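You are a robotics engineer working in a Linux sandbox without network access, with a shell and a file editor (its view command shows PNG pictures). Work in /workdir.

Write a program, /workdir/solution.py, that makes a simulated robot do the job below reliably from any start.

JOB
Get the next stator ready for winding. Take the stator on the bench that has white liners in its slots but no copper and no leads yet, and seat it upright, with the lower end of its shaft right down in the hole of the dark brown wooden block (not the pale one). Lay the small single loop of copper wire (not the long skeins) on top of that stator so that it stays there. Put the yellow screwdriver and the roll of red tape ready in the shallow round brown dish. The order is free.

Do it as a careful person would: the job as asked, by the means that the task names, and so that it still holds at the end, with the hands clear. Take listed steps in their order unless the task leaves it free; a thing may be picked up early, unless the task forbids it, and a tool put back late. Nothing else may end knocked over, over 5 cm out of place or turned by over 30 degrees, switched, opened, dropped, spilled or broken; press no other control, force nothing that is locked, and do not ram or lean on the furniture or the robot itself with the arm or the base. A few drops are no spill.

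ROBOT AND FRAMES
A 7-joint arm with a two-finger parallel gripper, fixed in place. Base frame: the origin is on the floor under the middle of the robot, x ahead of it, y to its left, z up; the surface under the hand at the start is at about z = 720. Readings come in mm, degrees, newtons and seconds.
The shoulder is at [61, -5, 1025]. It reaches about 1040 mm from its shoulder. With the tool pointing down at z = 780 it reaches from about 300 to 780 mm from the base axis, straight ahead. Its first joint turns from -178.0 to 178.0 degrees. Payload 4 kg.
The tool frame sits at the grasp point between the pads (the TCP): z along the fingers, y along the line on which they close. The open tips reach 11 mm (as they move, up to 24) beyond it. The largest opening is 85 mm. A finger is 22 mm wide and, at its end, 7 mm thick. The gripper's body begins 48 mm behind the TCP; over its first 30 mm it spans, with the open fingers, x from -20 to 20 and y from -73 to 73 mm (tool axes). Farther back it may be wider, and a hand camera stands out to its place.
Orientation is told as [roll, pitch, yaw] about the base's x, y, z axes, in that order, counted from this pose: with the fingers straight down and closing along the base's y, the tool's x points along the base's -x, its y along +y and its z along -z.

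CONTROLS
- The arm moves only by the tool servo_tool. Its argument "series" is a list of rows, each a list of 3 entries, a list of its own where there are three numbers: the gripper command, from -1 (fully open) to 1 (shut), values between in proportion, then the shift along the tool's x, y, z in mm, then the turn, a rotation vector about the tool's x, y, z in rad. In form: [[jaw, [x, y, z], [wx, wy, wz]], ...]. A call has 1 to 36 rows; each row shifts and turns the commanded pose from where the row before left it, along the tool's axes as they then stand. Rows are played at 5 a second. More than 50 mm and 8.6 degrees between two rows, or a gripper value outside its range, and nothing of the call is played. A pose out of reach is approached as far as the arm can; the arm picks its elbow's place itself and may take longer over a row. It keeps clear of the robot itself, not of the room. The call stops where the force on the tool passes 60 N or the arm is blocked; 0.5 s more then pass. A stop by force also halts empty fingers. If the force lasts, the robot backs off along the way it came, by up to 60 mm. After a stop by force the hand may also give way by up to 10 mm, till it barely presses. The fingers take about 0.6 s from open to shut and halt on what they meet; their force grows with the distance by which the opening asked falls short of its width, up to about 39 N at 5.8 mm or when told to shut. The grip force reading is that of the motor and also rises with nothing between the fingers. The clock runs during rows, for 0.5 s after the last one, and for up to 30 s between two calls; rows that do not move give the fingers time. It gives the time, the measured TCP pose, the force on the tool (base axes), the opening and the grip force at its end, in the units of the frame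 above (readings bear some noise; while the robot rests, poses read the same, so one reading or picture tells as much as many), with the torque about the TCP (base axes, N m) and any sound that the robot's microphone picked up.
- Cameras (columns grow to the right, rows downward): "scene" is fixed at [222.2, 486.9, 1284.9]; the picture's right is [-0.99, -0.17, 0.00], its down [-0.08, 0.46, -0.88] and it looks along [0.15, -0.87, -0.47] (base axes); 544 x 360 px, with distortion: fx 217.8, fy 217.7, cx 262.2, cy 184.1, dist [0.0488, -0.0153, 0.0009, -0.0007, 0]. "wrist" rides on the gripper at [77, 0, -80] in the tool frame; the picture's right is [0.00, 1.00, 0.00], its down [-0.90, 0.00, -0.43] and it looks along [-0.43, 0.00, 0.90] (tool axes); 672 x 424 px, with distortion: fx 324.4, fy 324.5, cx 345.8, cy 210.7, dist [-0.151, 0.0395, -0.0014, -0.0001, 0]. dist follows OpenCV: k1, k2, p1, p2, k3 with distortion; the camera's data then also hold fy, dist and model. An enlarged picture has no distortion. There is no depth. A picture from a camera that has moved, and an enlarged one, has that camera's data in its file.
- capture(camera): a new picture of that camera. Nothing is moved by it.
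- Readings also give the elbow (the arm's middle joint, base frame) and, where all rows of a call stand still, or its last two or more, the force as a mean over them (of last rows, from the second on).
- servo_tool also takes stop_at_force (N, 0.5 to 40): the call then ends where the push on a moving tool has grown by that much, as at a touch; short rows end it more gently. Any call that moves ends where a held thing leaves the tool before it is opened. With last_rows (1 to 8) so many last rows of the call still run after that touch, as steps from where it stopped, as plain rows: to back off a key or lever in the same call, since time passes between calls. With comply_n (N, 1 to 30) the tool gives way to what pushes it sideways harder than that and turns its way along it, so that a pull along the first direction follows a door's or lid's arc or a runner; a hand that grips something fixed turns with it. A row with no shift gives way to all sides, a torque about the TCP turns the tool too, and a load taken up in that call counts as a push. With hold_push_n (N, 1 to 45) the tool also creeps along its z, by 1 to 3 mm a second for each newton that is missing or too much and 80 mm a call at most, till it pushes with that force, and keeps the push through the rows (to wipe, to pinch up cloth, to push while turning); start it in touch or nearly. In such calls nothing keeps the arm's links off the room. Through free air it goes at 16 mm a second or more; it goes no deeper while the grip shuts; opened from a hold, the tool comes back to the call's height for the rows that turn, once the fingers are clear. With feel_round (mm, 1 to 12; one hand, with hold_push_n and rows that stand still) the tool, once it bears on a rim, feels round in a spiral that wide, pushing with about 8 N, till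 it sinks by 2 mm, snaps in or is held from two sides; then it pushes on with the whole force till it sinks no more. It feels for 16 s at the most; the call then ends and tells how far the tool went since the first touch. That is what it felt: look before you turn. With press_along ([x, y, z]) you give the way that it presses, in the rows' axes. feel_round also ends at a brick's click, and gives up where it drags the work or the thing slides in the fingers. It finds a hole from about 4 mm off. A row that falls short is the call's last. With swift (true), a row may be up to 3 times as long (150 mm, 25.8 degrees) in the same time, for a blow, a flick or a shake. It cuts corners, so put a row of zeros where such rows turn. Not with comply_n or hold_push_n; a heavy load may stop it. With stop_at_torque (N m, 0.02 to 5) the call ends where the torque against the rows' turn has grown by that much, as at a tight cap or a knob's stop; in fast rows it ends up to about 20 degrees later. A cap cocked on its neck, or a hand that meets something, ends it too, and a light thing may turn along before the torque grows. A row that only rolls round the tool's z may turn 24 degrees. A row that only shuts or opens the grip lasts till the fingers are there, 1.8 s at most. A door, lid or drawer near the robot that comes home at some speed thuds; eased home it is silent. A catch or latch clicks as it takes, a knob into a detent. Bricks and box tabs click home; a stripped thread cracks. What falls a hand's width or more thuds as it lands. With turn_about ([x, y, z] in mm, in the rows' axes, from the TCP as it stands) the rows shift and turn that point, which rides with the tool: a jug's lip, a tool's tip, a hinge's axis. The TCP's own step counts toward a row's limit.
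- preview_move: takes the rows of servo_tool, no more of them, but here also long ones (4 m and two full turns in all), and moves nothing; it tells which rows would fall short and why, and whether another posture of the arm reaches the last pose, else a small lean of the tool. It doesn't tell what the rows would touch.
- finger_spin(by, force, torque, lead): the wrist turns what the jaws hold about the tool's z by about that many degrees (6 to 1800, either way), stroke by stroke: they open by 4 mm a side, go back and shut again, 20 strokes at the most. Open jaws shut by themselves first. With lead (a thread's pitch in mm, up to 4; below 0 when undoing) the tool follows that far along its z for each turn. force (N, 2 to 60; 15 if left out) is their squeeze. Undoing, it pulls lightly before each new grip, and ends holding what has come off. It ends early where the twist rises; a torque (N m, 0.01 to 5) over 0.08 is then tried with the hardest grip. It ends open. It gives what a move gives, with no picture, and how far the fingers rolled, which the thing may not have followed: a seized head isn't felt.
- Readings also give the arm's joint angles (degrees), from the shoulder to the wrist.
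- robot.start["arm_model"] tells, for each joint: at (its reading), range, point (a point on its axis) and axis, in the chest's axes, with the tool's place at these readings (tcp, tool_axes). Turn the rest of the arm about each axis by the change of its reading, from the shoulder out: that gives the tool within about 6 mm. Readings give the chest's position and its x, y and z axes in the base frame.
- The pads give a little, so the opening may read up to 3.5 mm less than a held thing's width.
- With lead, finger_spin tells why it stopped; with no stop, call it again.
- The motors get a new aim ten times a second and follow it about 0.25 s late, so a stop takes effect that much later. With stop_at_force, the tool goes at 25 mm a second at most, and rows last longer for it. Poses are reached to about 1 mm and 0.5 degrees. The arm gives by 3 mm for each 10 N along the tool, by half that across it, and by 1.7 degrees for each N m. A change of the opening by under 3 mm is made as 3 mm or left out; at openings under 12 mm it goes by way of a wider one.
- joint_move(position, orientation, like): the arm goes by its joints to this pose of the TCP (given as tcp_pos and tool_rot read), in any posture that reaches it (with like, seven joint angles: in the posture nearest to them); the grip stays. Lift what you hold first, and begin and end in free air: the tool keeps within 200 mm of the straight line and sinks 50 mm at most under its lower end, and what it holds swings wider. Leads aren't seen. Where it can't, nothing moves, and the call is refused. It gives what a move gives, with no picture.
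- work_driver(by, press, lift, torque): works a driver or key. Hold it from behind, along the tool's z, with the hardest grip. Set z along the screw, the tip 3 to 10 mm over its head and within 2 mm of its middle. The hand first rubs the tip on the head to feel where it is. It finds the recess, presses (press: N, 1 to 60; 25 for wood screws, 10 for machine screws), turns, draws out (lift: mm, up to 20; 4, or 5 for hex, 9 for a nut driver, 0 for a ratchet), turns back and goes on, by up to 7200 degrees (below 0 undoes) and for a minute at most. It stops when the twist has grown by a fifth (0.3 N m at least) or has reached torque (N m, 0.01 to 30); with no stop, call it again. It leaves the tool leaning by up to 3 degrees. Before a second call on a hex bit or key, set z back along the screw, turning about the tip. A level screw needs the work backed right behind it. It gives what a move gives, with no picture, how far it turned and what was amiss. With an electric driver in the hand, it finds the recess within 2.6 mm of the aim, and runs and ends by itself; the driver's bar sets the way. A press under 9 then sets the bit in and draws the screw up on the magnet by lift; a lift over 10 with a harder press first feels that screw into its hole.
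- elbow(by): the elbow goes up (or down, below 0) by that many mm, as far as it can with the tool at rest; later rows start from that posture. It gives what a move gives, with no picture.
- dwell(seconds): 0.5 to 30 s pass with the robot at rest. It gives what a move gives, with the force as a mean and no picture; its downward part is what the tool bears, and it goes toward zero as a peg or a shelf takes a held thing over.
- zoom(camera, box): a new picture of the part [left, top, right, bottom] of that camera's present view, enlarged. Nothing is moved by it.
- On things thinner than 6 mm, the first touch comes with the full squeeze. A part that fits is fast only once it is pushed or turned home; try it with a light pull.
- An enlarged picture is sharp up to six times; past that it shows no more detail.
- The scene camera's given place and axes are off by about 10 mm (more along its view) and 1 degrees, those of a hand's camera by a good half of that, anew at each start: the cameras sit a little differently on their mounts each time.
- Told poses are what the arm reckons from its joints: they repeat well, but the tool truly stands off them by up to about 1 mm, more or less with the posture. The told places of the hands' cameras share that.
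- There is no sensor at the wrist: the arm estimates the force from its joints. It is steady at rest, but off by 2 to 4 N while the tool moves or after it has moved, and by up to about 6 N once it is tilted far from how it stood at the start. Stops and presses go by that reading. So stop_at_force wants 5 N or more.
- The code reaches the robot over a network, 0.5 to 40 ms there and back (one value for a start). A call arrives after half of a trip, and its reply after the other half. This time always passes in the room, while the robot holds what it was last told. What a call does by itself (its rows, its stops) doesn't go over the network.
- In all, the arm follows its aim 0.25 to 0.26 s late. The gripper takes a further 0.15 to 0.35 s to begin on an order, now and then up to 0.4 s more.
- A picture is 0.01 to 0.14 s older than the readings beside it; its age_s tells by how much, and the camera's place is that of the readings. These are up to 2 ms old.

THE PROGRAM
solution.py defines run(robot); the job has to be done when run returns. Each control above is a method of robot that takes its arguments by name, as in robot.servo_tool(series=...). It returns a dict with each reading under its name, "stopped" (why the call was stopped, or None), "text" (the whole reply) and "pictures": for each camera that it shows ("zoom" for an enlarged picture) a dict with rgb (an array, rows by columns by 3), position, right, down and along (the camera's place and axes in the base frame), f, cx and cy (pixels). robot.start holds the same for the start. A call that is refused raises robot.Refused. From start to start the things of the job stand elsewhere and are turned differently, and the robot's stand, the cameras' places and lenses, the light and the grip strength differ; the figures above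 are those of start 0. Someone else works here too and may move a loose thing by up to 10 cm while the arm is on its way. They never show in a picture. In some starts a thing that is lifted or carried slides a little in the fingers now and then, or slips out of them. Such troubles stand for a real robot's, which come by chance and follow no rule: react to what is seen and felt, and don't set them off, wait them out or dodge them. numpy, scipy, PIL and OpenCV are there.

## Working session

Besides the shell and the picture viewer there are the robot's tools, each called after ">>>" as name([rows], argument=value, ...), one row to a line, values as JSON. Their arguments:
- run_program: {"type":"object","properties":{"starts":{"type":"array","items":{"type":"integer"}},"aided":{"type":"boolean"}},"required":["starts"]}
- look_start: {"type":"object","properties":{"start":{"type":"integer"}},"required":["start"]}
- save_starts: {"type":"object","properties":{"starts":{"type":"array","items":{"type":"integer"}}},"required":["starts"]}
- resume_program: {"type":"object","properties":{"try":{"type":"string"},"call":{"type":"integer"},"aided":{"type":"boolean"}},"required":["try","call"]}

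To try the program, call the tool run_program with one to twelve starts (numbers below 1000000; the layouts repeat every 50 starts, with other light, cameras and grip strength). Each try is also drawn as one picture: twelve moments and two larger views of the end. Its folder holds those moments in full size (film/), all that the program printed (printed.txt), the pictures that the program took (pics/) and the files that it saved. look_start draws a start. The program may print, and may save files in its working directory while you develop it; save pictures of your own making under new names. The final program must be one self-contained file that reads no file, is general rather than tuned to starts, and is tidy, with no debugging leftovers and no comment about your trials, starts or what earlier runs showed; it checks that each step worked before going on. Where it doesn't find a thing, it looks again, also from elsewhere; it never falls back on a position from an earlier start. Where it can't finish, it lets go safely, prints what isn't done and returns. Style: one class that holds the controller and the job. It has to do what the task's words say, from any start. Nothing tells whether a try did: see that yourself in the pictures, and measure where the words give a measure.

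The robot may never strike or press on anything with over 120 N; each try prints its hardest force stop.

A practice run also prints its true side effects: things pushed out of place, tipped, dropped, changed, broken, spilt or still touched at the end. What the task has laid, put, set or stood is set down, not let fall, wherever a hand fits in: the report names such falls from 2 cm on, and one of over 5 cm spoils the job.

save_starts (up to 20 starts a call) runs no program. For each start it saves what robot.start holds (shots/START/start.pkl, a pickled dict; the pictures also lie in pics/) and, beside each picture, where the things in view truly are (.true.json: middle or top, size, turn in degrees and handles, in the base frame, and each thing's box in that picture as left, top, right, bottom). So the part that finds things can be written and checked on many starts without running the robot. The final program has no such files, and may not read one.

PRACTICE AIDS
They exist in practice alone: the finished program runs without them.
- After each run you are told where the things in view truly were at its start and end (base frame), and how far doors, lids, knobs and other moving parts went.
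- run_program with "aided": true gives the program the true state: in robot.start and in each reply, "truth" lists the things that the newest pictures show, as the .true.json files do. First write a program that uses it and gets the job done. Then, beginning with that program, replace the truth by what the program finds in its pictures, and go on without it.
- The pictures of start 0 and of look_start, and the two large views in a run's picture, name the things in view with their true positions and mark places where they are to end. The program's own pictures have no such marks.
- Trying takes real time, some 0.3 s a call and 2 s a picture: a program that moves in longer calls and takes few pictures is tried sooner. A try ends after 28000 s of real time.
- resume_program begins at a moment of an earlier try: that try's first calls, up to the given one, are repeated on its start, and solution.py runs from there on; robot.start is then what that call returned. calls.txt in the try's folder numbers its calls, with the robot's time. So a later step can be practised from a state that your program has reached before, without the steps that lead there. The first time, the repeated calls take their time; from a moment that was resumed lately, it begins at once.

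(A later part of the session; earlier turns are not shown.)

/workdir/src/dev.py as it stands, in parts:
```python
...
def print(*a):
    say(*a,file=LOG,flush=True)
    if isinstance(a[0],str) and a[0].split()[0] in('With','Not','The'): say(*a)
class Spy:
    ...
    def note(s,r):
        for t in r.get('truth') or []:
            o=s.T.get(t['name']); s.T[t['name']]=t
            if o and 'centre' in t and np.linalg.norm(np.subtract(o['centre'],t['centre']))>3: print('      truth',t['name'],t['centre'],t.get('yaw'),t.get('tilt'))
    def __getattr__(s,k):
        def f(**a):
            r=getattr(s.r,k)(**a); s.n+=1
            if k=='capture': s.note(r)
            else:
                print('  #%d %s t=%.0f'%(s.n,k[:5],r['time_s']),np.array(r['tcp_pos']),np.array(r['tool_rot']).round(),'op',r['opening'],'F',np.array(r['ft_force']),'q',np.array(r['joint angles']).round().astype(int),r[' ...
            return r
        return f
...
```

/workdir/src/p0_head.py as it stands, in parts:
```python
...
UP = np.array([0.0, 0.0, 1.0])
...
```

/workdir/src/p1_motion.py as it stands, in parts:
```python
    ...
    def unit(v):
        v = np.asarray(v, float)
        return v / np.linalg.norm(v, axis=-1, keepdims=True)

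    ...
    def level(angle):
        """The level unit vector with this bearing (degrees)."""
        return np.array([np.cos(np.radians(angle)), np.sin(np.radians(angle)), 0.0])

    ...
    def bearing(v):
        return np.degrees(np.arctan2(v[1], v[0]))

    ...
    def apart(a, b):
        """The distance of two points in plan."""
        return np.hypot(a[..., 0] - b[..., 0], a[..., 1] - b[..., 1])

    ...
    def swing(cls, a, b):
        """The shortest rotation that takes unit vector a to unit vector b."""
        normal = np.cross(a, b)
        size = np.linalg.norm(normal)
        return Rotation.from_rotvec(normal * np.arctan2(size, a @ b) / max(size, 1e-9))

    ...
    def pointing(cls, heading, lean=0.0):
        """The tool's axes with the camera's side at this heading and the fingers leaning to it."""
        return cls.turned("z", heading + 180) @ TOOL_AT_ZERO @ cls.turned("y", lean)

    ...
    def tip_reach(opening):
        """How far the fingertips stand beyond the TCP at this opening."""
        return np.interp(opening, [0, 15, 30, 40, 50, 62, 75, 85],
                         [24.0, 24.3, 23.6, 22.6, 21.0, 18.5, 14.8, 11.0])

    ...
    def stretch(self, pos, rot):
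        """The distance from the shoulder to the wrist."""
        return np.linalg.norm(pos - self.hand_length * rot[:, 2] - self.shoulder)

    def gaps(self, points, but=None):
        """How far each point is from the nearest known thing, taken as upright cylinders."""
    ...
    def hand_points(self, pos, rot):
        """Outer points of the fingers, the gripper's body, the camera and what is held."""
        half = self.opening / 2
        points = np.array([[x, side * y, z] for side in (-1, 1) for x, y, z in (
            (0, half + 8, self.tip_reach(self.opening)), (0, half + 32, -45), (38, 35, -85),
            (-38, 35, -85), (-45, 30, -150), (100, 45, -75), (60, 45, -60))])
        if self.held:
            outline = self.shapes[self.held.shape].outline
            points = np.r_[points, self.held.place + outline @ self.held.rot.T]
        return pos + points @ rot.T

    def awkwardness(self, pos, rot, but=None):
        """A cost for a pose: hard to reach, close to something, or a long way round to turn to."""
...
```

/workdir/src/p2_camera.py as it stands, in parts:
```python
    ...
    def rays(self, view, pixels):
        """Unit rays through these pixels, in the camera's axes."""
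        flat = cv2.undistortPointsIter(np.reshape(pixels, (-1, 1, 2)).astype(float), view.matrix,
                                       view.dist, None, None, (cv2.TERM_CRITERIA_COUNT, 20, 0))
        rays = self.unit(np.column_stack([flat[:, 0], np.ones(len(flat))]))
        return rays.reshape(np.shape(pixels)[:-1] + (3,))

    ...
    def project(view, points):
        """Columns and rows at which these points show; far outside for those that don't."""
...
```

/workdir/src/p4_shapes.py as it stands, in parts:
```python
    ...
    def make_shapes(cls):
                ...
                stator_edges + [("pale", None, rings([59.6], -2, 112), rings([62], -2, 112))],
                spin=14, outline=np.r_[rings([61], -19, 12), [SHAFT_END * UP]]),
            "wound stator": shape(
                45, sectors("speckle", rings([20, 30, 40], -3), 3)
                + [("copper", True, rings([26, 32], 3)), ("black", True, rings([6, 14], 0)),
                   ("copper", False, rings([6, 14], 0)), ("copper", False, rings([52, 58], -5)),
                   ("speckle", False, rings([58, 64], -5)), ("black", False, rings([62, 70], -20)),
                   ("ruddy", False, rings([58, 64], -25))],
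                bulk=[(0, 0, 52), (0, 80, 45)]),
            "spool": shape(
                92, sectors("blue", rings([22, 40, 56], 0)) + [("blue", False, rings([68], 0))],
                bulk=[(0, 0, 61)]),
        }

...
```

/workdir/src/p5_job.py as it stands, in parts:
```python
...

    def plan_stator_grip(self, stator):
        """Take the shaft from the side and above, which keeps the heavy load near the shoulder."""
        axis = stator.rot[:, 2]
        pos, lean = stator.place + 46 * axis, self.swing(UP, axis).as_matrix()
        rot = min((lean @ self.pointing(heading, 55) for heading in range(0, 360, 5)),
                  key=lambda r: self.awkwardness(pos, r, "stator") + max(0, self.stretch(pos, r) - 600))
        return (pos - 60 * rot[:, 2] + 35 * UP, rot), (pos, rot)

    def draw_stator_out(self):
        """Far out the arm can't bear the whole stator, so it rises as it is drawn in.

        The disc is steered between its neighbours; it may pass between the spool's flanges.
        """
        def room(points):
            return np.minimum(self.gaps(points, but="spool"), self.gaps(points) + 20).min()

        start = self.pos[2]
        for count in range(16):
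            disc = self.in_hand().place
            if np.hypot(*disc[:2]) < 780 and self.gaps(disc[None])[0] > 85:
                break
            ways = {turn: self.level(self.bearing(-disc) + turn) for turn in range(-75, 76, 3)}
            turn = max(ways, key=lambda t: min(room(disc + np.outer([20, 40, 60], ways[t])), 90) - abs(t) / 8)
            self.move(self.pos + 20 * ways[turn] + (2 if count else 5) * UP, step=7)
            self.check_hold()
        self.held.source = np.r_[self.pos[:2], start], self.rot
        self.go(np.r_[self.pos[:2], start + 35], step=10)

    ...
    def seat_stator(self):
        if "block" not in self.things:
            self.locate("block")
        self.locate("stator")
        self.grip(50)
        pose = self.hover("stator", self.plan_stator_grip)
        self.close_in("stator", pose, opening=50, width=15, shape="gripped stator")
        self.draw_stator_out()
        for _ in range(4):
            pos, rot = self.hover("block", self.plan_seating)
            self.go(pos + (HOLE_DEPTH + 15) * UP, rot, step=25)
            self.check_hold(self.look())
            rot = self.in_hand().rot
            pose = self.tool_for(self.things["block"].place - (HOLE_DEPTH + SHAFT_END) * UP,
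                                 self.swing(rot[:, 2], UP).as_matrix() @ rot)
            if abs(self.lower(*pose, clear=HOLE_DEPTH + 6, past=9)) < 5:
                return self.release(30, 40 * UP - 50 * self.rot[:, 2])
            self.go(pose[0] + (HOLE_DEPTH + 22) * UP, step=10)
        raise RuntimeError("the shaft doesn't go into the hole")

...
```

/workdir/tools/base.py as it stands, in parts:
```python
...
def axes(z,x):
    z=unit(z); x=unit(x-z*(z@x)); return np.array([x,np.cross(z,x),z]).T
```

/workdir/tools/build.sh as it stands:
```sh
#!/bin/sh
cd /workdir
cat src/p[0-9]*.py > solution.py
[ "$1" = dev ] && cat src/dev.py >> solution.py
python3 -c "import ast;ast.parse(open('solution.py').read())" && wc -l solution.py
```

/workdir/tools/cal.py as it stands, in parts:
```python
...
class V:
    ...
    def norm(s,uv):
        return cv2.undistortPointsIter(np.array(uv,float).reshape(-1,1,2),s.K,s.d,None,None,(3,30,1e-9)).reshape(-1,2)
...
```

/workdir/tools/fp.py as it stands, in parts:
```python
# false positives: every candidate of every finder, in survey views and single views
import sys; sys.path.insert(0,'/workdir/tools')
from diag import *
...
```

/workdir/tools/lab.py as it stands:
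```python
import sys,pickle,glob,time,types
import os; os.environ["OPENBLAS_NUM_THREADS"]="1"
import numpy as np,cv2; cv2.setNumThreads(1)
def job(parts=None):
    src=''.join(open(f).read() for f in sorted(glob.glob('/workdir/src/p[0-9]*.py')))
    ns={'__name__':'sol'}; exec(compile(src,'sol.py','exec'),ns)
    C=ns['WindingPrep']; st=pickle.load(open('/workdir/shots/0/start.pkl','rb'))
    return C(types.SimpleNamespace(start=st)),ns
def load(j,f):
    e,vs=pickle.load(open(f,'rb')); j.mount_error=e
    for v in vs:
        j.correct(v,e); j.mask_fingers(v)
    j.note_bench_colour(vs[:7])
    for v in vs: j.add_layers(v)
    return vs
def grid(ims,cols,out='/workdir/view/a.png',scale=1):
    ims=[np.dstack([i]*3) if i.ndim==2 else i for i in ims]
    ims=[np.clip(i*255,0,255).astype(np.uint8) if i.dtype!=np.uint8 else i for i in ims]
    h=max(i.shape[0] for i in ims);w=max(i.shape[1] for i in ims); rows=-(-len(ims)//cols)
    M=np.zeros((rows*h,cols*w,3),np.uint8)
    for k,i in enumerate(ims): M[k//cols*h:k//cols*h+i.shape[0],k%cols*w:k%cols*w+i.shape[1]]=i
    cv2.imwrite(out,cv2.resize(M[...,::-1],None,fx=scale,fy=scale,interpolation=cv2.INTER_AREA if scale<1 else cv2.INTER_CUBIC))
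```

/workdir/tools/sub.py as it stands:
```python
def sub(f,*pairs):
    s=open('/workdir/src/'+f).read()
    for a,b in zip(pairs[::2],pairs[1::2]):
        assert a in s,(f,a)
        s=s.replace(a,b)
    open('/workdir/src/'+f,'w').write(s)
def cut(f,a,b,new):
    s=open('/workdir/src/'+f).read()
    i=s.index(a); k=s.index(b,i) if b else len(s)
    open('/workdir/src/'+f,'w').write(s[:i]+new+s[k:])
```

View /workdir/view/a.png

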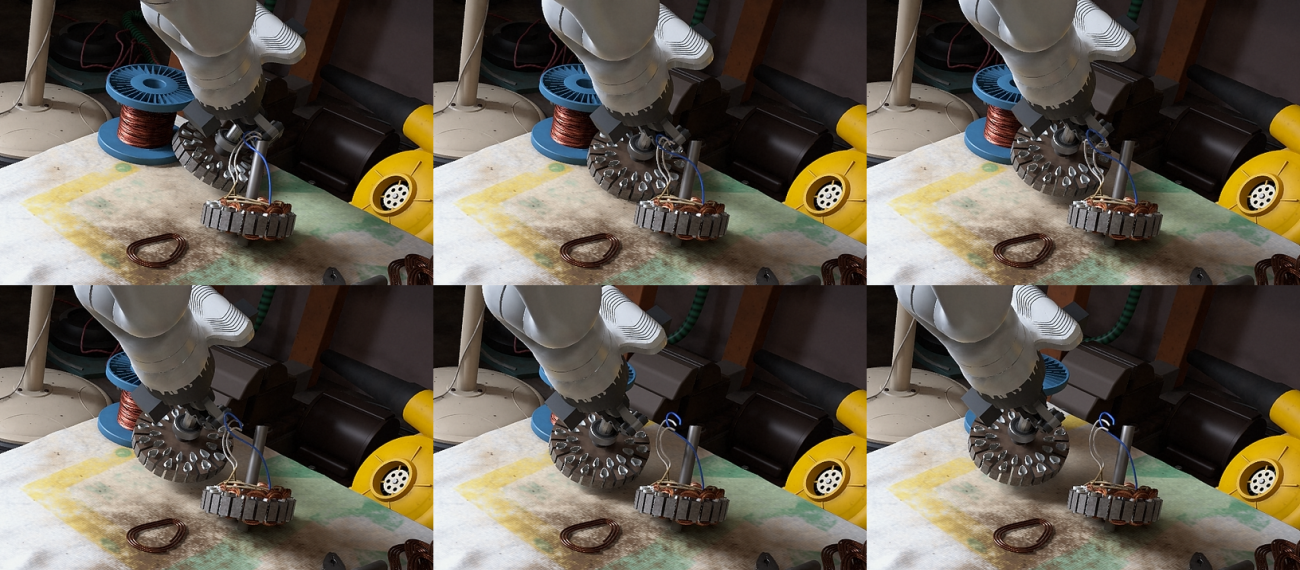

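```bash
cd /workdir && cat > /tmp/l.py <<'E'
import sys; sys.path.insert(0,'/workdir/tools')
from lab import *
j,ns=job(); vs=load(j,'/workdir/runs/016_start18/views.pkl'); ims=[]
for k in (1,4,5,6,13,14):
    v=vs[k]; c,r=j.project(v,np.array([[830,-45,810.]])); c,r=int(c[0]),int(r[0]); print(k,c,r,v.place.round())
    im=cv2.getRectSubPix(v.rgb,(200,200),(c,r)); im=cv2.resize(im,None,fx=2.2,fy=2.2,interpolation=cv2.INTER_CUBIC)
    for x in range(0,200,20):
        cv2.putText(im,str(c-100+x),(int(x*2.2),10),0,0.33,(255,255,0)); cv2.putText(im,str(r-100+x),(0,int(x*2.2)+4),0,0.33,(255,255,0))
    ims.append(im)
grid(ims,3)
E
python3 /tmp/l.py
```

```text
1 513 308 [ 522.   82. 1095.]
4 185 218 [ 682.  -77. 1106.]
5 429 136 [ 698.   27. 1054.]
6 545 264 [ 717.  135. 1031.]
13 424 342 [ 874.   24. 1016.]
14 520 395 [861. -15. 970.]
```

View /workdir/view/a.png

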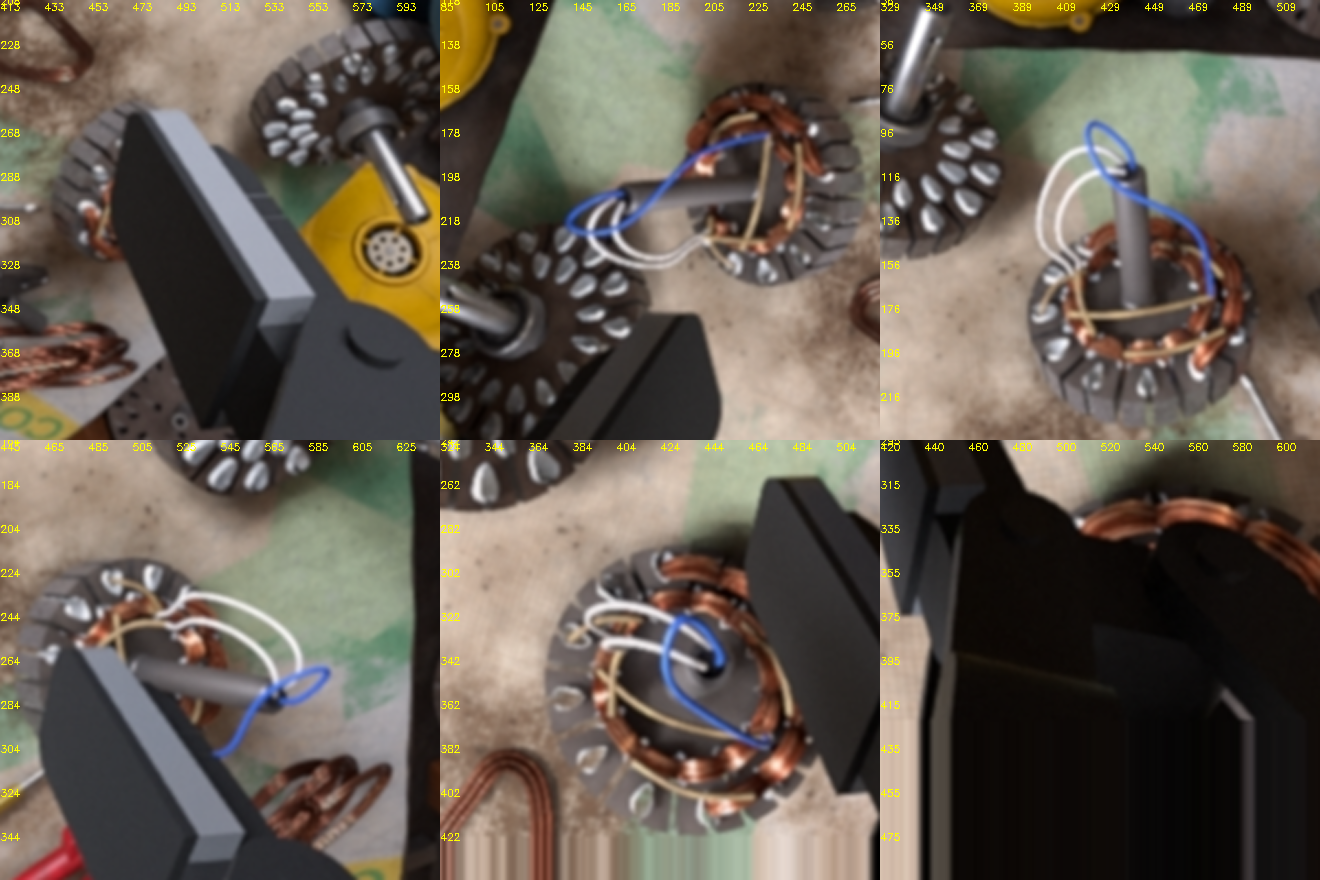

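```bash
cd /workdir && cat > /tmp/l2.py <<'E'
import sys; sys.path.insert(0,'/workdir/tools')
from lab import *
np.set_printoptions(precision=0,suppress=True)
j,ns=job(); vs=load(j,'/workdir/runs/016_start18/views.pkl')
def tri(d):
    A=np.zeros((3,3)); b=np.zeros(3)
    for k,p in d.items():
        r=j.rays(vs[k],np.array([p],float))[0]@vs[k].axes.T; M=np.eye(3)-np.outer(r,r); A+=M; b+=M@vs[k].place
    return np.linalg.solve(A,b)
print('blue',tri({4:(139,218),5:(424,91),6:(591,270)}),'white',tri({4:(160,233),5:(403,122),6:(568,246)}),'top',tri({4:(165,206),5:(442,112),6:(567,281)}),'hub',tri({4:(228,202),5:(445,174),6:(505,267)}))
E
python3 /tmp/l2.py; cat /tmp/d.py
```

```text
blue [849. -35. 847.] white [842. -24. 821.] top [839. -51. 832.] hub [815. -73. 759.]
import sys; sys.path.insert(0,'tools')
from lab import *
j,ns=job(); S=types.SimpleNamespace; I=np.eye(3)
j.things={'spool':S(place=np.array([886,153,812.]),rot=I),'wound stator':S(place=np.array([817.5,-74,765.]),rot=I),'loop':S(place=np.array([714,-34,724.]),rot=I),'block':S(place=np.array([430,80,765.]),rot=I)}
j.pos=np.array([905.,39,759]); j.held=S(place=np.zeros(3),rot=I); j.check_hold=lambda:0; j.go=lambda *a,**k:0
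def mv(p,step): j.pos=p; print(p.round(),'spool %.0f wound %.0f'%(np.hypot(p[0]-887,p[1]-153),np.hypot(p[0]-815,p[1]+72)))
j.move=mv; j.draw_stator_out()
```

```bash
cd /workdir && cat > /tmp/s.py <<'E'
import sys; sys.path.insert(0,'/workdir/tools')
from lab import *
np.set_printoptions(precision=0,suppress=True,linewidth=150)
j,ns=job(); S=types.SimpleNamespace; UP=np.array([0,0,1.])
def hand(op):
    h=op/2; out=[(h+8,j.tip_reach(op)),(h+12,-5),(h+32,-12-op/3),(62+op/7,-62-op/4),(45,-90),(38,-140)]
    P=[]
    for (a,b),(c,d) in zip(out,out[1:]):
        for t in np.linspace(0,1,6):
            for x in (-16,16):
                for s in (-1,1): P.append((x,s*(a+t*(c-a)),b+t*(d-b)))
    for z in (-90,-110,-140,-170,-200):
        for a in np.arange(0,6.28,.4): P.append(((38 if z>-141 else 47)*np.cos(a),(38 if z>-141 else 47)*np.sin(a),z))
    return np.array(P)
leads=np.array([[849,-35,847],[842,-24,821],[839,-51,835],[830,-55,845],[838,-25,800],[844,-32,835.]])
axis=j.unit([0.18,-0.27,0.95]); place=np.array([905.8,38.7,759]); pos=place+46*axis; L=j.swing(UP,axis).as_matrix()
path=np.array([[0,0,0],[-20,2,2],[-40,3,2],[-60,6,9],[-80,11,11],[-97,19,12],[-115,29,14],[-131,41,17]])
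for lean in (55,45,65):
  for heading in range(20,-75,-10):
    rot=L@j.pointing(heading,lean)
    A=np.concatenate([pos-t*rot[:,2]+hand(36)@rot.T for t in (0,20,40)]+[pos-60*rot[:,2]+35*UP+hand(50)@rot.T]); B=np.concatenate([pos+d+hand(14)@rot.T for d in path])
    lead=[np.linalg.norm(X[:,None]-leads,axis=-1).min() for X in (A,B)]
    sp=[np.maximum(j.apart(X,np.array([888,153.]))-61,X[:,2]-812).min() for X in (A,B)]
    print(lean,heading,'leads',np.array(lead),'spool',np.array(sp),'stretch %.0f'%j.stretch(pos,rot),'wrist',pos-168*rot[:,2])
E
python3 /tmp/s.py
```

```text
55 20 leads [8. 2.] spool [32. 36.] stretch 658 wrist [803. -48. 904.]
55 10 leads [5. 4.] spool [25. 31.] stretch 642 wrist [797. -26. 912.]
55 0 leads [2. 3.] spool [17. 22.] stretch 636 wrist [796.  -3. 918.]
55 -10 leads [6. 4.] spool [15. 18.] stretch 641 wrist [799.  20. 924.]
55 -20 leads [8. 9.] spool [14. 15.] stretch 656 wrist [805.  43. 930.]
55 -30 leads [15. 16.] spool [14. 13.] stretch 680 wrist [816.  64. 934.]
55 -40 leads [26. 22.] spool [14. 12.] stretch 711 wrist [830.  83. 936.]
55 -50 leads [36. 26.] spool [18. 13.] stretch 749 wrist [847. 100. 938.]
55 -60 leads [41. 31.] spool [20. 11.] stretch 790 wrist [867. 113. 938.]
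55 -70 leads [46. 29.] spool [24. 15.] stretch 833 wrist [888. 124. 937.]
45 20 leads [6. 4.] spool [33. 35.] stretch 696 wrist [825. -48. 924.]
45 10 leads [8. 7.] spool [26. 31.] stretch 683 wrist [820. -28. 930.]
45 0 leads [3. 3.] spool [20. 24.] stretch 678 wrist [819.  -9. 936.]
45 -10 leads [5. 3.] spool [16. 21.] stretch 682 wrist [821.  11. 941.]
45 -20 leads [9. 9.] spool [15. 16.] stretch 694 wrist [827.  31. 946.]
45 -30 leads [19. 14.] spool [17. 15.] stretch 714 wrist [836.  49. 949.]
45 -40 leads [23. 20.] spool [18. 14.] stretch 740 wrist [848.  66. 952.]
45 -50 leads [32. 24.] spool [23. 15.] stretch 771 wrist [863.  80. 953.]
45 -60 leads [40. 29.] spool [27. 15.] stretch 806 wrist [879.  92. 953.]
45 -70 leads [44. 30.] spool [31. 16.] stretch 842 wrist [898. 101. 952.]
65 20 leads [8. 4.] spool [31. 37.] stretch 628 wrist [785. -46. 881.]
65 10 leads [4. 3.] spool [23. 29.] stretch 609 wrist [779. -22. 889.]
65 0 leads [5. 5.] spool [16. 19.] stretch 602 wrist [777.   3. 897.]
65 -10 leads [3. 4.] spool [11. 14.] stretch 608 wrist [780.  29. 904.]
65 -20 leads [7. 8.] spool [10. 11.] stretch 625 wrist [787.  54. 909.]
65 -30 leads [19. 18.] spool [ 9. 10.] stretch 653 wrist [799.  77. 914.]
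65 -40 leads [30. 24.] spool [10. 10.] stretch 689 wrist [814.  99. 917.]
65 -50 leads [36. 29.] spool [11.  8.] stretch 732 wrist [833. 117. 919.]
65 -60 leads [42. 31.] spool [15.  6.] stretch 778 wrist [855. 132. 919.]
65 -70 leads [49. 29.] spool [17.  8.] stretch 827 wrist [879. 144. 918.]
```

```bash
cd /workdir && python3 - <<'E'
import sys; sys.path.insert(0,'/workdir/tools')
from sub import *
sub('p1_motion.py','''            (0, half + 8, self.tip_reach(self.opening)), (0, half + 32, -45), (38, 35, -85),
            (-38, 35, -85), (-45, 30, -150), (100, 45, -75), (60, 45, -60))])''','''            (0, half + 8, self.tip_reach(self.opening)), (0, half + 32, -12 - half / 1.5),
            (0, 62 + half / 4, -62), (38, 35, -85), (-38, 35, -85), (-45, 30, -150),
            (100, 45, -75), (60, 45, -60))])''')
sub('p4_shapes.py','bulk=[(0, 0, 52), (0, 80, 45)]','bulk=[(0, 0, 52), (0, 85, 58)]')
cut('p5_job.py','    def plan_stator_grip','    def draw_stator_out','''    def plan_stator_grip(self, stator):
        """Take the shaft from the side and above, which keeps the heavy load near the shoulder.

        The hand needs room on the way out, too, where it could catch another stator's leads.
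        """
        def cost(rot):
            points = self.hand_points(pos, rot)
            way_out = np.concatenate([points - back * self.level(self.bearing(pos)) for back in (0, 25, 50)])
            return (self.awkwardness(pos, rot, "stator") + 0.5 * max(0, self.stretch(pos, rot) - 600)
                    + 12 * max(0, 12 - self.gaps(way_out, "stator").min()))

        axis = stator.rot[:, 2]
        pos, lean = stator.place + 47 * axis, self.swing(UP, axis).as_matrix()
        rot = min((lean @ self.pointing(heading, 58) for heading in range(0, 360, 3)), key=cost)
        return (pos - 60 * rot[:, 2] + 35 * UP, rot), (pos, rot)

''')
sub('p5_job.py','pose, opening=50, width=15','pose, opening=38, width=15')
E
cat >> /tmp/s.py <<'E'
print()
I=np.eye(3); j.opening=50
for dy in (0,50,100):
  for w in ([815,-72],[820,-80],[818,-75]):
    d=np.array([0,dy,0.])
    j.things={'spool':S(place=np.array([886,152,812.])+d,rot=I),'wound stator':S(place=np.array(w+[765.])+d,rot=I),'loop':S(place=np.array([714,-34,724.])+d,rot=I)}
    j.pos=np.array([855,20,920.])+d; j.rot=j.pointing(20,30); j.reply['joint angles'][6]=15
    _,(p,rot)=j.plan_stator_grip(S(place=place+d,rot=L)); p=p-d
    A=np.concatenate([p-t*rot[:,2]+hand(38)@rot.T for t in (0,20,40)]+[p-60*rot[:,2]+35*UP+hand(50)@rot.T]); B=np.concatenate([p+e+hand(14)@rot.T for e in path])
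    print(dy,'heading %.0f'%j.bearing((L.T@rot)[:,2]),[round(np.linalg.norm(X[:,None]-leads,axis=-1).min()) for X in (A,B)],[round(np.maximum(j.apart(X,np.array([888,153.]))-61,X[:,2]-812).min()) for X in (A,B)],round(j.stretch(p+d,rot)))
E
python3 /tmp/s.py | tail -9
```

```text
0 heading -45 [32, 25] [16, 12] 723
0 heading -36 [23, 21] [13, 12] 690
0 heading -42 [29, 23] [14, 12] 711
50 heading -45 [32, 25] [16, 12] 736
50 heading -39 [26, 22] [12, 12] 712
50 heading -42 [29, 23] [14, 12] 724
100 heading -45 [32, 25] [16, 12] 752
100 heading -39 [26, 22] [12, 12] 727
100 heading -42 [29, 23] [14, 12] 739
```

```bash
cd /workdir && python3 - <<'E'
import sys; sys.path.insert(0,'/workdir/tools')
from sub import *
sub('p5_job.py','''            return (self.awkwardness(pos, rot, "stator") + 0.5 * max(0, self.stretch(pos, rot) - 600)
                    + 12 * max(0, 12 - self.gaps(way_out, "stator").min()))''','''            stretch = self.stretch(pos, rot)
            return (0.2 * stretch + 4 * max(0, stretch - 680)
                    + 6 * max(0, 8 - self.gaps(way_out, "stator").min()))''','pointing(heading, 58)','pointing(heading, 60)')
E
python3 /tmp/s.py | tail -9
```

```text
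0 heading -33 [20, 19] [13, 12] 675
0 heading -33 [20, 19] [13, 12] 675
0 heading -33 [20, 19] [13, 12] 675
50 heading -30 [16, 18] [13, 12] 676
50 heading -30 [16, 18] [13, 12] 676
50 heading -30 [16, 18] [13, 12] 676
100 heading -27 [13, 14] [13, 13] 679
100 heading -27 [13, 14] [13, 13] 679
100 heading -27 [13, 14] [13, 13] 679
```

```bash
cd /workdir && python3 - <<'E'
import sys; sys.path.insert(0,'/workdir/tools')
from sub import *
sub('dev.py',"""            if o and 'centre' in t and""","""            if t['name']=='stator lead':
                c=np.array(t['centre']); d=min(np.linalg.norm(c-p-[0,y,0]) for p in np.array([[827,-63,825],[831,-36,810],[837,-31,808]]) for y in (0,50,100))
                if d>2.5 and not getattr(s,'_lead',0): s._lead=1; print('LEAD moved',c,'False')
            elif o and 'centre' in t and""","""    def __getattr__(s,k):
""","""    def __getattr__(s,k):
        if k[0]=='_': raise AttributeError(k)
""")
E
sed -i 's/"^With\\|/"half-wound\\|joint\\|^With\\|/' tools/sm; tools/build.sh dev
```

```text
1051 solution.py
```

>>> run_program(starts=[18,23,15,38,26,27], aided=true)

```text
start 18: the program ran to its end; ended at 241 s after 133 calls; force stops 0; side effects: none; picture: runs/019_start18/film.png
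truly, at the start (base frame, mm): taped screwdriver middle [706.0, -168.0, 729.0], turned 21.0 degrees; ceiling fan cover middle [314.0, -293.0, 740.0], turned 82.0 degrees; insulating tape middle [544.0, -470.0, 729.0], turned -180.0 degrees; lined stator middle [909.0, 33.0, 776.0], turned -81.0 degrees; dark varnishing stand bore top [430.0, 80.0, 744.0], turned -90.0 degrees; small copper coil middle [714.0, -34.0, 723.0]; dark varnishing stand middle [430.0, 80.0, 742.0], turned -90.0 degrees
truly, at the end (base frame, mm): taped screwdriver middle [327.0, -316.0, 751.0], turned -86.0 degrees; ceiling fan cover middle [314.0, -293.0, 740.0], turned 82.0 degrees; insulating tape middle [266.0, -307.0, 737.0], turned 170.0 degrees; lined stator middle [430.0, 80.0, 802.0], turned 42.0 degrees; dark varnishing stand bore top [430.0, 80.0, 744.0], turned -90.0 degrees; small copper coil middle [433.0, 82.0, 791.0]; stator bearing middle [430.0, 80.0, 799.0], turned to 0.0 degrees (shut 0.0, open 360.0); dark varnishing stand middle [430.0, 80.0, 742.0], turned -90.0 degrees; tool drawer middle [410.0, -101.0, 586.0], slid to 0.0 (shut 0.0, open 320.0); woven sack middle [758.0, -93.0, 721.0], its own corners [[542.0, 194.0, 722.0], [559.0, -377.0, 722.0], [982.0, -398.0, 721.0], [995.0, 216.0, 721.0]], 100% lying open; stator lead middle [827.0, -63.0, 825.0]; flowered oilcloth middle [762.0, -107.0, 720.0], its own corners [[550.0, 185.0, 720.0], [566.0, -407.0, 720.0], [978.0, -413.0, 720.0], [985.0, 194.0, 720.0]], 100% lying open
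truly, parts that move: pliers handle turns from 0 (shut) to 32 (open) degrees: -0 at the start, -0 to -0 on the way, 0 at the end; stator bearing turns from 0 (shut) to 360 (open) degrees: 0 at the start, 0 to 0 on the way, 0 at the end; tape drawer slides from 0 (shut) to 320 (open) mm: 0 at the start, 0 to 0 on the way, 0 at the end; tool drawer slides from 0 (shut) to 320 (open) mm: 0 at the start, 0 to 0 on the way, 0 at the end
With the tape: the fingers missed the tape.
The job is done.

start 23: the program ran to its end; ended at 234 s after 118 calls; force stops 0; side effects: none; picture: runs/019_start23/film.png
truly, at the start (base frame, mm): taped screwdriver middle [706.0, -168.0, 729.0], turned 21.0 degrees; ceiling fan cover middle [340.0, -153.0, 740.0], turned -12.0 degrees; insulating tape middle [436.0, -350.0, 729.0], turned -177.0 degrees; lined stator middle [909.0, 33.0, 776.0], turned -81.0 degrees; dark varnishing stand bore top [430.0, 80.0, 744.0], turned -90.0 degrees; small copper coil middle [714.0, -34.0, 723.0]; dark varnishing stand middle [430.0, 80.0, 742.0], turned -90.0 degrees; stator lead middle [827.0, -63.0, 825.0]; stator lead middle [831.0, -36.0, 810.0]; woven sack middle [757.0, -93.0, 721.0], its own corners [[537.0, 196.0, 721.0], [558.0, -381.0, 722.0], [982.0, -398.0, 721.0], [995.0, 216.0, 721.0]], 100% lying open; stator lead middle [837.0, -31.0, 808.0]
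truly, at the end (base frame, mm): taped screwdriver middle [311.0, -141.0, 751.0], turned -167.0 degrees; ceiling fan cover middle [340.0, -153.0, 740.0], turned -12.0 degrees; insulating tape middle [328.0, -198.0, 736.0], turned -178.0 degrees; lined stator middle [430.0, 80.0, 802.0], turned 42.0 degrees; small copper coil middle [439.0, 78.0, 800.0]; stator bearing middle [430.0, 80.0, 799.0], turned to 1.2 degrees (shut 0.0, open 360.0); dark varnishing stand middle [430.0, 80.0, 742.0], turned -90.0 degrees; tool drawer middle [410.0, -101.0, 586.0], slid to 0.0 (shut 0.0, open 320.0); woven sack middle [757.0, -93.0, 721.0], its own corners [[541.0, 195.0, 721.0], [560.0, -377.0, 722.0], [982.0, -397.0, 721.0], [995.0, 210.0, 721.0]], 99% lying open; stator lead middle [827.0, -63.0, 825.0]; stator lead middle [831.0, -36.0, 810.0]; flowered oilcloth middle [761.0, -107.0, 720.0], its own corners [[550.0, 185.0, 720.0], [566.0, -407.0, 720.0], [978.0, -412.0, 720.0], [985.0, 188.0, 720.0]], 100% lying open; stator lead middle [837.0, -31.0, 808.0]
truly, parts that move: pliers handle turns from 0 (shut) to 32 (open) degrees: -0 at the start, -0 to -0 on the way, 0 at the end; stator bearing turns from 0 (shut) to 360 (open) degrees: 0 at the start, 0 to 1.2 on the way, 1.2 at the end; tape drawer slides from 0 (shut) to 320 (open) mm: 0 at the start, 0 to 0 on the way, 0 at the end; tool drawer slides from 0 (shut) to 320 (open) mm: 0 at the start, 0 to 0 on the way, 0 at the end
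The job is done.

start 15: the program ran to its end; ended at 213 s after 114 calls; force stops 0; side effects: none; picture: runs/019_start15/film.png
truly, at the start (base frame, mm): taped screwdriver middle [706.0, -68.0, 729.0], turned 21.0 degrees; ceiling fan cover middle [360.0, -6.0, 740.0], turned -83.0 degrees; insulating tape middle [471.0, -292.0, 729.0], turned 156.0 degrees; lined stator middle [909.0, 134.0, 776.0], turned -81.0 degrees; dark varnishing stand bore top [430.0, 180.0, 744.0], turned -90.0 degrees; small copper coil middle [714.0, 67.0, 723.0]; dark varnishing stand middle [430.0, 180.0, 742.0], turned -90.0 degrees; stator lead middle [827.0, 37.0, 825.0]; stator lead middle [831.0, 65.0, 810.0]; stator lead middle [837.0, 69.0, 808.0]; woven sack middle [757.0, 7.0, 721.0], its own corners [[537.0, 296.0, 721.0], [558.0, -281.0, 722.0], [982.0, -298.0, 721.0], [995.0, 316.0, 721.0]], 100% lying open; flowered oilcloth middle [761.0, -7.0, 720.0], its own corners [[549.0, 286.0, 720.0], [566.0, -307.0, 720.0], [978.0, -313.0, 720.0], [985.0, 295.0, 720.0]], 100% lying open; half-wound stator middle [820.0, 32.0, 778.0], turned -91.0 degrees; pliers handle middle [756.0, -121.0, 730.0], turned to -0.0 degrees (shut 0.0, open 32.0); tool drawer middle [410.0, -1.0, 586.0], slid to 0.0 (shut 0.0, open 320.0); pliers middle [775.0, -136.0, 730.0], turned 38.0 degrees
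truly, at the end (base frame, mm): taped screwdriver middle [335.0, 2.0, 751.0], turned 139.0 degrees; ceiling fan cover middle [360.0, -6.0, 740.0], turned -83.0 degrees; insulating tape middle [372.0, 39.0, 736.0], turned 153.0 degrees; lined stator middle [430.0, 179.0, 802.0], turned 45.0 degrees; dark varnishing stand bore top [430.0, 180.0, 744.0], turned -90.0 degrees; small copper coil middle [433.0, 182.0, 796.0]; stator bearing middle [430.0, 179.0, 799.0], turned to 0.6 degrees (shut 0.0, open 360.0); dark varnishing stand middle [430.0, 180.0, 742.0], turned -90.0 degrees; tool drawer middle [410.0, -1.0, 586.0], slid to 0.0 (shut 0.0, open 320.0); woven sack middle [758.0, 8.0, 721.0], its own corners [[540.0, 295.0, 721.0], [560.0, -275.0, 722.0], [981.0, -298.0, 721.0], [995.0, 316.0, 721.0]], 100% lying open; flowered oilcloth middle [762.0, -7.0, 720.0], its own corners [[550.0, 286.0, 720.0], [566.0, -306.0, 720.0], [978.0, -313.0, 720.0], [985.0, 295.0, 720.0]], 100% lying open
truly, parts that move: pliers handle turns from 0 (shut) to 32 (open) degrees: -0 at the start, -0 to -0 on the way, -0 at the end; tool drawer slides from 0 (shut) to 320 (open) mm: 0 at the start, 0 to 0 on the way, 0 at the end; stator bearing turns from 0 (shut) to 360 (open) degrees: 0 at the start, 0 to 0.6 on the way, 0.6 at the end; tape drawer slides from 0 (shut) to 320 (open) mm: 0 at the start, 0 to 0 on the way, 0 at the end
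The job is done.

start 38: the program ran to its end; ended at 235 s after 120 calls; force stops 0; side effects: none; picture: runs/019_start38/film.png
truly, at the start (base frame, mm): taped screwdriver middle [706.0, -118.0, 729.0], turned 21.0 degrees; ceiling fan cover middle [296.0, -126.0, 740.0], turned 176.0 degrees; insulating tape middle [454.0, -415.0, 729.0], turned 134.0 degrees; lined stator middle [909.0, 84.0, 776.0], turned -81.0 degrees; dark varnishing stand bore top [430.0, 130.0, 744.0], turned -90.0 degrees; small copper coil middle [714.0, 17.0, 723.0]; dark varnishing stand middle [430.0, 130.0, 742.0], turned -90.0 degrees; stator lead middle [827.0, -13.0, 825.0]; stator lead middle [831.0, 15.0, 810.0]; woven sack middle [757.0, -43.0, 721.0], its own corners [[537.0, 246.0, 721.0], [558.0, -331.0, 722.0], [982.0, -348.0, 721.0], [995.0, 266.0, 721.0]], 100% lying open; stator lead middle [837.0, 19.0, 808.0]; flowered oilcloth middle [761.0, -57.0, 720.0], its own corners [[549.0, 236.0, 720.0], [566.0, -357.0, 720.0], [978.0, -363.0, 720.0], [985.0, 245.0, 720.0]], 100% lying open; tool drawer middle [410.0, -51.0, 586.0], slid to 0.0 (shut 0.0, open 320.0); half-wound stator middle [820.0, -18.0, 778.0], turned -91.0 degrees
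truly, at the end (base frame, mm): taped screwdriver middle [267.0, -126.0, 752.0], turned -153.0 degrees; ceiling fan cover middle [296.0, -126.0, 740.0], turned 176.0 degrees; insulating tape middle [295.0, -172.0, 736.0], turned 148.0 degrees; lined stator middle [430.0, 131.0, 802.0], turned 39.0 degrees; small copper coil middle [424.0, 120.0, 796.0]; stator bearing middle [430.0, 131.0, 799.0], turned to -0.8 degrees (shut 0.0, open 360.0); dark varnishing stand middle [430.0, 130.0, 742.0], turned -90.0 degrees; tool drawer middle [410.0, -51.0, 586.0], slid to 0.0 (shut 0.0, open 320.0); woven sack middle [758.0, -43.0, 721.0], its own corners [[543.0, 244.0, 722.0], [560.0, -326.0, 722.0], [982.0, -348.0, 721.0], [995.0, 266.0, 721.0]], 100% lying open; stator lead middle [827.0, -13.0, 825.0]; stator lead middle [831.0, 15.0, 810.0]; stator lead middle [837.0, 19.0, 808.0]; flowered oilcloth middle [762.0, -57.0, 720.0], its own corners [[550.0, 235.0, 720.0], [566.0, -357.0, 720.0], [978.0, -363.0, 720.0], [985.0, 244.0, 720.0]], 100% lying open
truly, parts that move: tool drawer slides from 0 (shut) to 320 (open) mm: 0 at the start, 0 to 0 on the way, 0 at the end; pliers handle turns from 0 (shut) to 32 (open) degrees: -0 at the start, -0 to -0 on the way, 0 at the end; stator bearing turns from 0 (shut) to 360 (open) degrees: 0 at the start, -0.8 to 0 on the way, -0.8 at the end
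The job is done.

start 26: the program ran to its end; ended at 689 s after 277 calls; force stops 0; side effects: none; picture: runs/019_start26/film.png
truly, at the start (base frame, mm): taped screwdriver middle [706.0, -118.0, 729.0], turned 21.0 degrees; ceiling fan cover middle [350.0, -139.0, 740.0], turned 10.0 degrees; insulating tape middle [499.0, -503.0, 729.0], turned 90.0 degrees; lined stator middle [909.0, 83.0, 776.0], turned -81.0 degrees; dark varnishing stand bore top [430.0, 130.0, 744.0], turned -90.0 degrees; small copper coil middle [714.0, 16.0, 723.0]; dark varnishing stand middle [430.0, 130.0, 742.0], turned -90.0 degrees
truly, at the end (base frame, mm): taped screwdriver middle [376.0, -139.0, 751.0], turned 28.0 degrees; ceiling fan cover middle [350.0, -139.0, 740.0], turned 10.0 degrees; insulating tape middle [361.0, -95.0, 736.0], turned 90.0 degrees; lined stator middle [431.0, 130.0, 802.0], turned 40.0 degrees; small copper coil middle [494.0, 102.0, 760.0]; packing plate middle [881.0, -274.0, 723.0], turned -94.0 degrees; thin copper skein middle [872.0, -282.0, 725.0]; thick copper skein middle [852.0, -281.0, 725.0]; pin punch middle [842.0, -244.0, 725.0], turned -105.0 degrees; thin copper skein middle [835.0, -274.0, 728.0]; thick copper skein middle [834.0, -256.0, 724.0]; pipe drift middle [842.0, -169.0, 729.0], turned -9.0 degrees; pliers middle [775.0, -186.0, 730.0], turned 38.0 degrees; pliers handle middle [756.0, -170.0, 730.0], turned to 0.0 degrees (shut 0.0, open 32.0); stator lead middle [827.0, -13.0, 825.0]; half-wound stator middle [820.0, -18.0, 778.0], turned -91.0 degrees
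truly, parts that move: pliers handle turns from 0 (shut) to 32 (open) degrees: -0 at the start, -0 to -0 on the way, 0 at the end; stator bearing turns from 0 (shut) to 360 (open) degrees: 0 at the start, 0 to 0 on the way, -0 at the end; tool drawer slides from 0 (shut) to 320 (open) mm: 0 at the start, 0 to 0 on the way, 0 at the end
With the loop: stopped in row 8: the held thing left the tool; the commanded pose is now the measured one.
With the loop: the loop is not to be found.
With the loop: the loop is not to be found.
With the loop: the loop is not to be found.
With the loop: the loop is not to be found.
With the loop: the loop is not to be found.
With the loop: the loop is not to be found.
With the loop: the loop is not to be found.
With the loop: the loop is not to be found.
With the loop: the loop is not to be found.
Not in place: loop.

start 27: the program ran to its end; ended at 232 s after 130 calls; force stops 0; side effects: none; picture: runs/019_start27/film.png
truly, at the start (base frame, mm): taped screwdriver middle [706.0, -168.0, 729.0], turned 21.0 degrees; ceiling fan cover middle [334.0, -149.0, 740.0], turned 30.0 degrees; insulating tape middle [318.0, -407.0, 729.0], turned -142.0 degrees; lined stator middle [909.0, 34.0, 776.0], turned -81.0 degrees; dark varnishing stand bore top [430.0, 80.0, 744.0], turned -90.0 degrees; small copper coil middle [714.0, -33.0, 723.0]; dark varnishing stand middle [430.0, 80.0, 742.0], turned -90.0 degrees
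truly, at the end (base frame, mm): taped screwdriver middle [364.0, -148.0, 751.0], turned 33.0 degrees; ceiling fan cover middle [334.0, -149.0, 740.0], turned 30.0 degrees; insulating tape middle [346.0, -104.0, 736.0], turned -139.0 degrees; lined stator middle [431.0, 81.0, 802.0], turned 39.0 degrees; dark varnishing stand bore top [430.0, 80.0, 744.0], turned -90.0 degrees; small copper coil middle [435.0, 83.0, 791.0]; stator bearing middle [431.0, 81.0, 799.0], turned to -0.0 degrees (shut 0.0, open 360.0); dark varnishing stand middle [430.0, 80.0, 742.0], turned -90.0 degrees; tool drawer middle [410.0, -101.0, 586.0], slid to 0.0 (shut 0.0, open 320.0); woven sack middle [758.0, -93.0, 721.0], its own corners [[542.0, 195.0, 722.0], [559.0, -378.0, 722.0], [982.0, -397.0, 721.0], [995.0, 215.0, 721.0]], 100% lying open; stator lead middle [831.0, -35.0, 810.0]; stator lead middle [837.0, -31.0, 808.0]; flowered oilcloth middle [761.0, -107.0, 720.0], its own corners [[550.0, 186.0, 720.0], [566.0, -407.0, 720.0], [978.0, -412.0, 720.0], [985.0, 193.0, 720.0]], 100% lying open
truly, parts that move: pliers handle turns from 0 (shut) to 32 (open) degrees: -0 at the start, -0 to -0 on the way, 0 at the end; stator bearing turns from 0 (shut) to 360 (open) degrees: 0 at the start, 0 to 0 on the way, -0 at the end; tape drawer slides from 0 (shut) to 320 (open) mm: 0 at the start, 0 to 0 on the way, 0 at the end; tool drawer slides from 0 (shut) to 320 (open) mm: 0 at the start, 0 to 0 on the way, 0 at the end
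With the tape: the fingers missed the tape.
The job is done.
```

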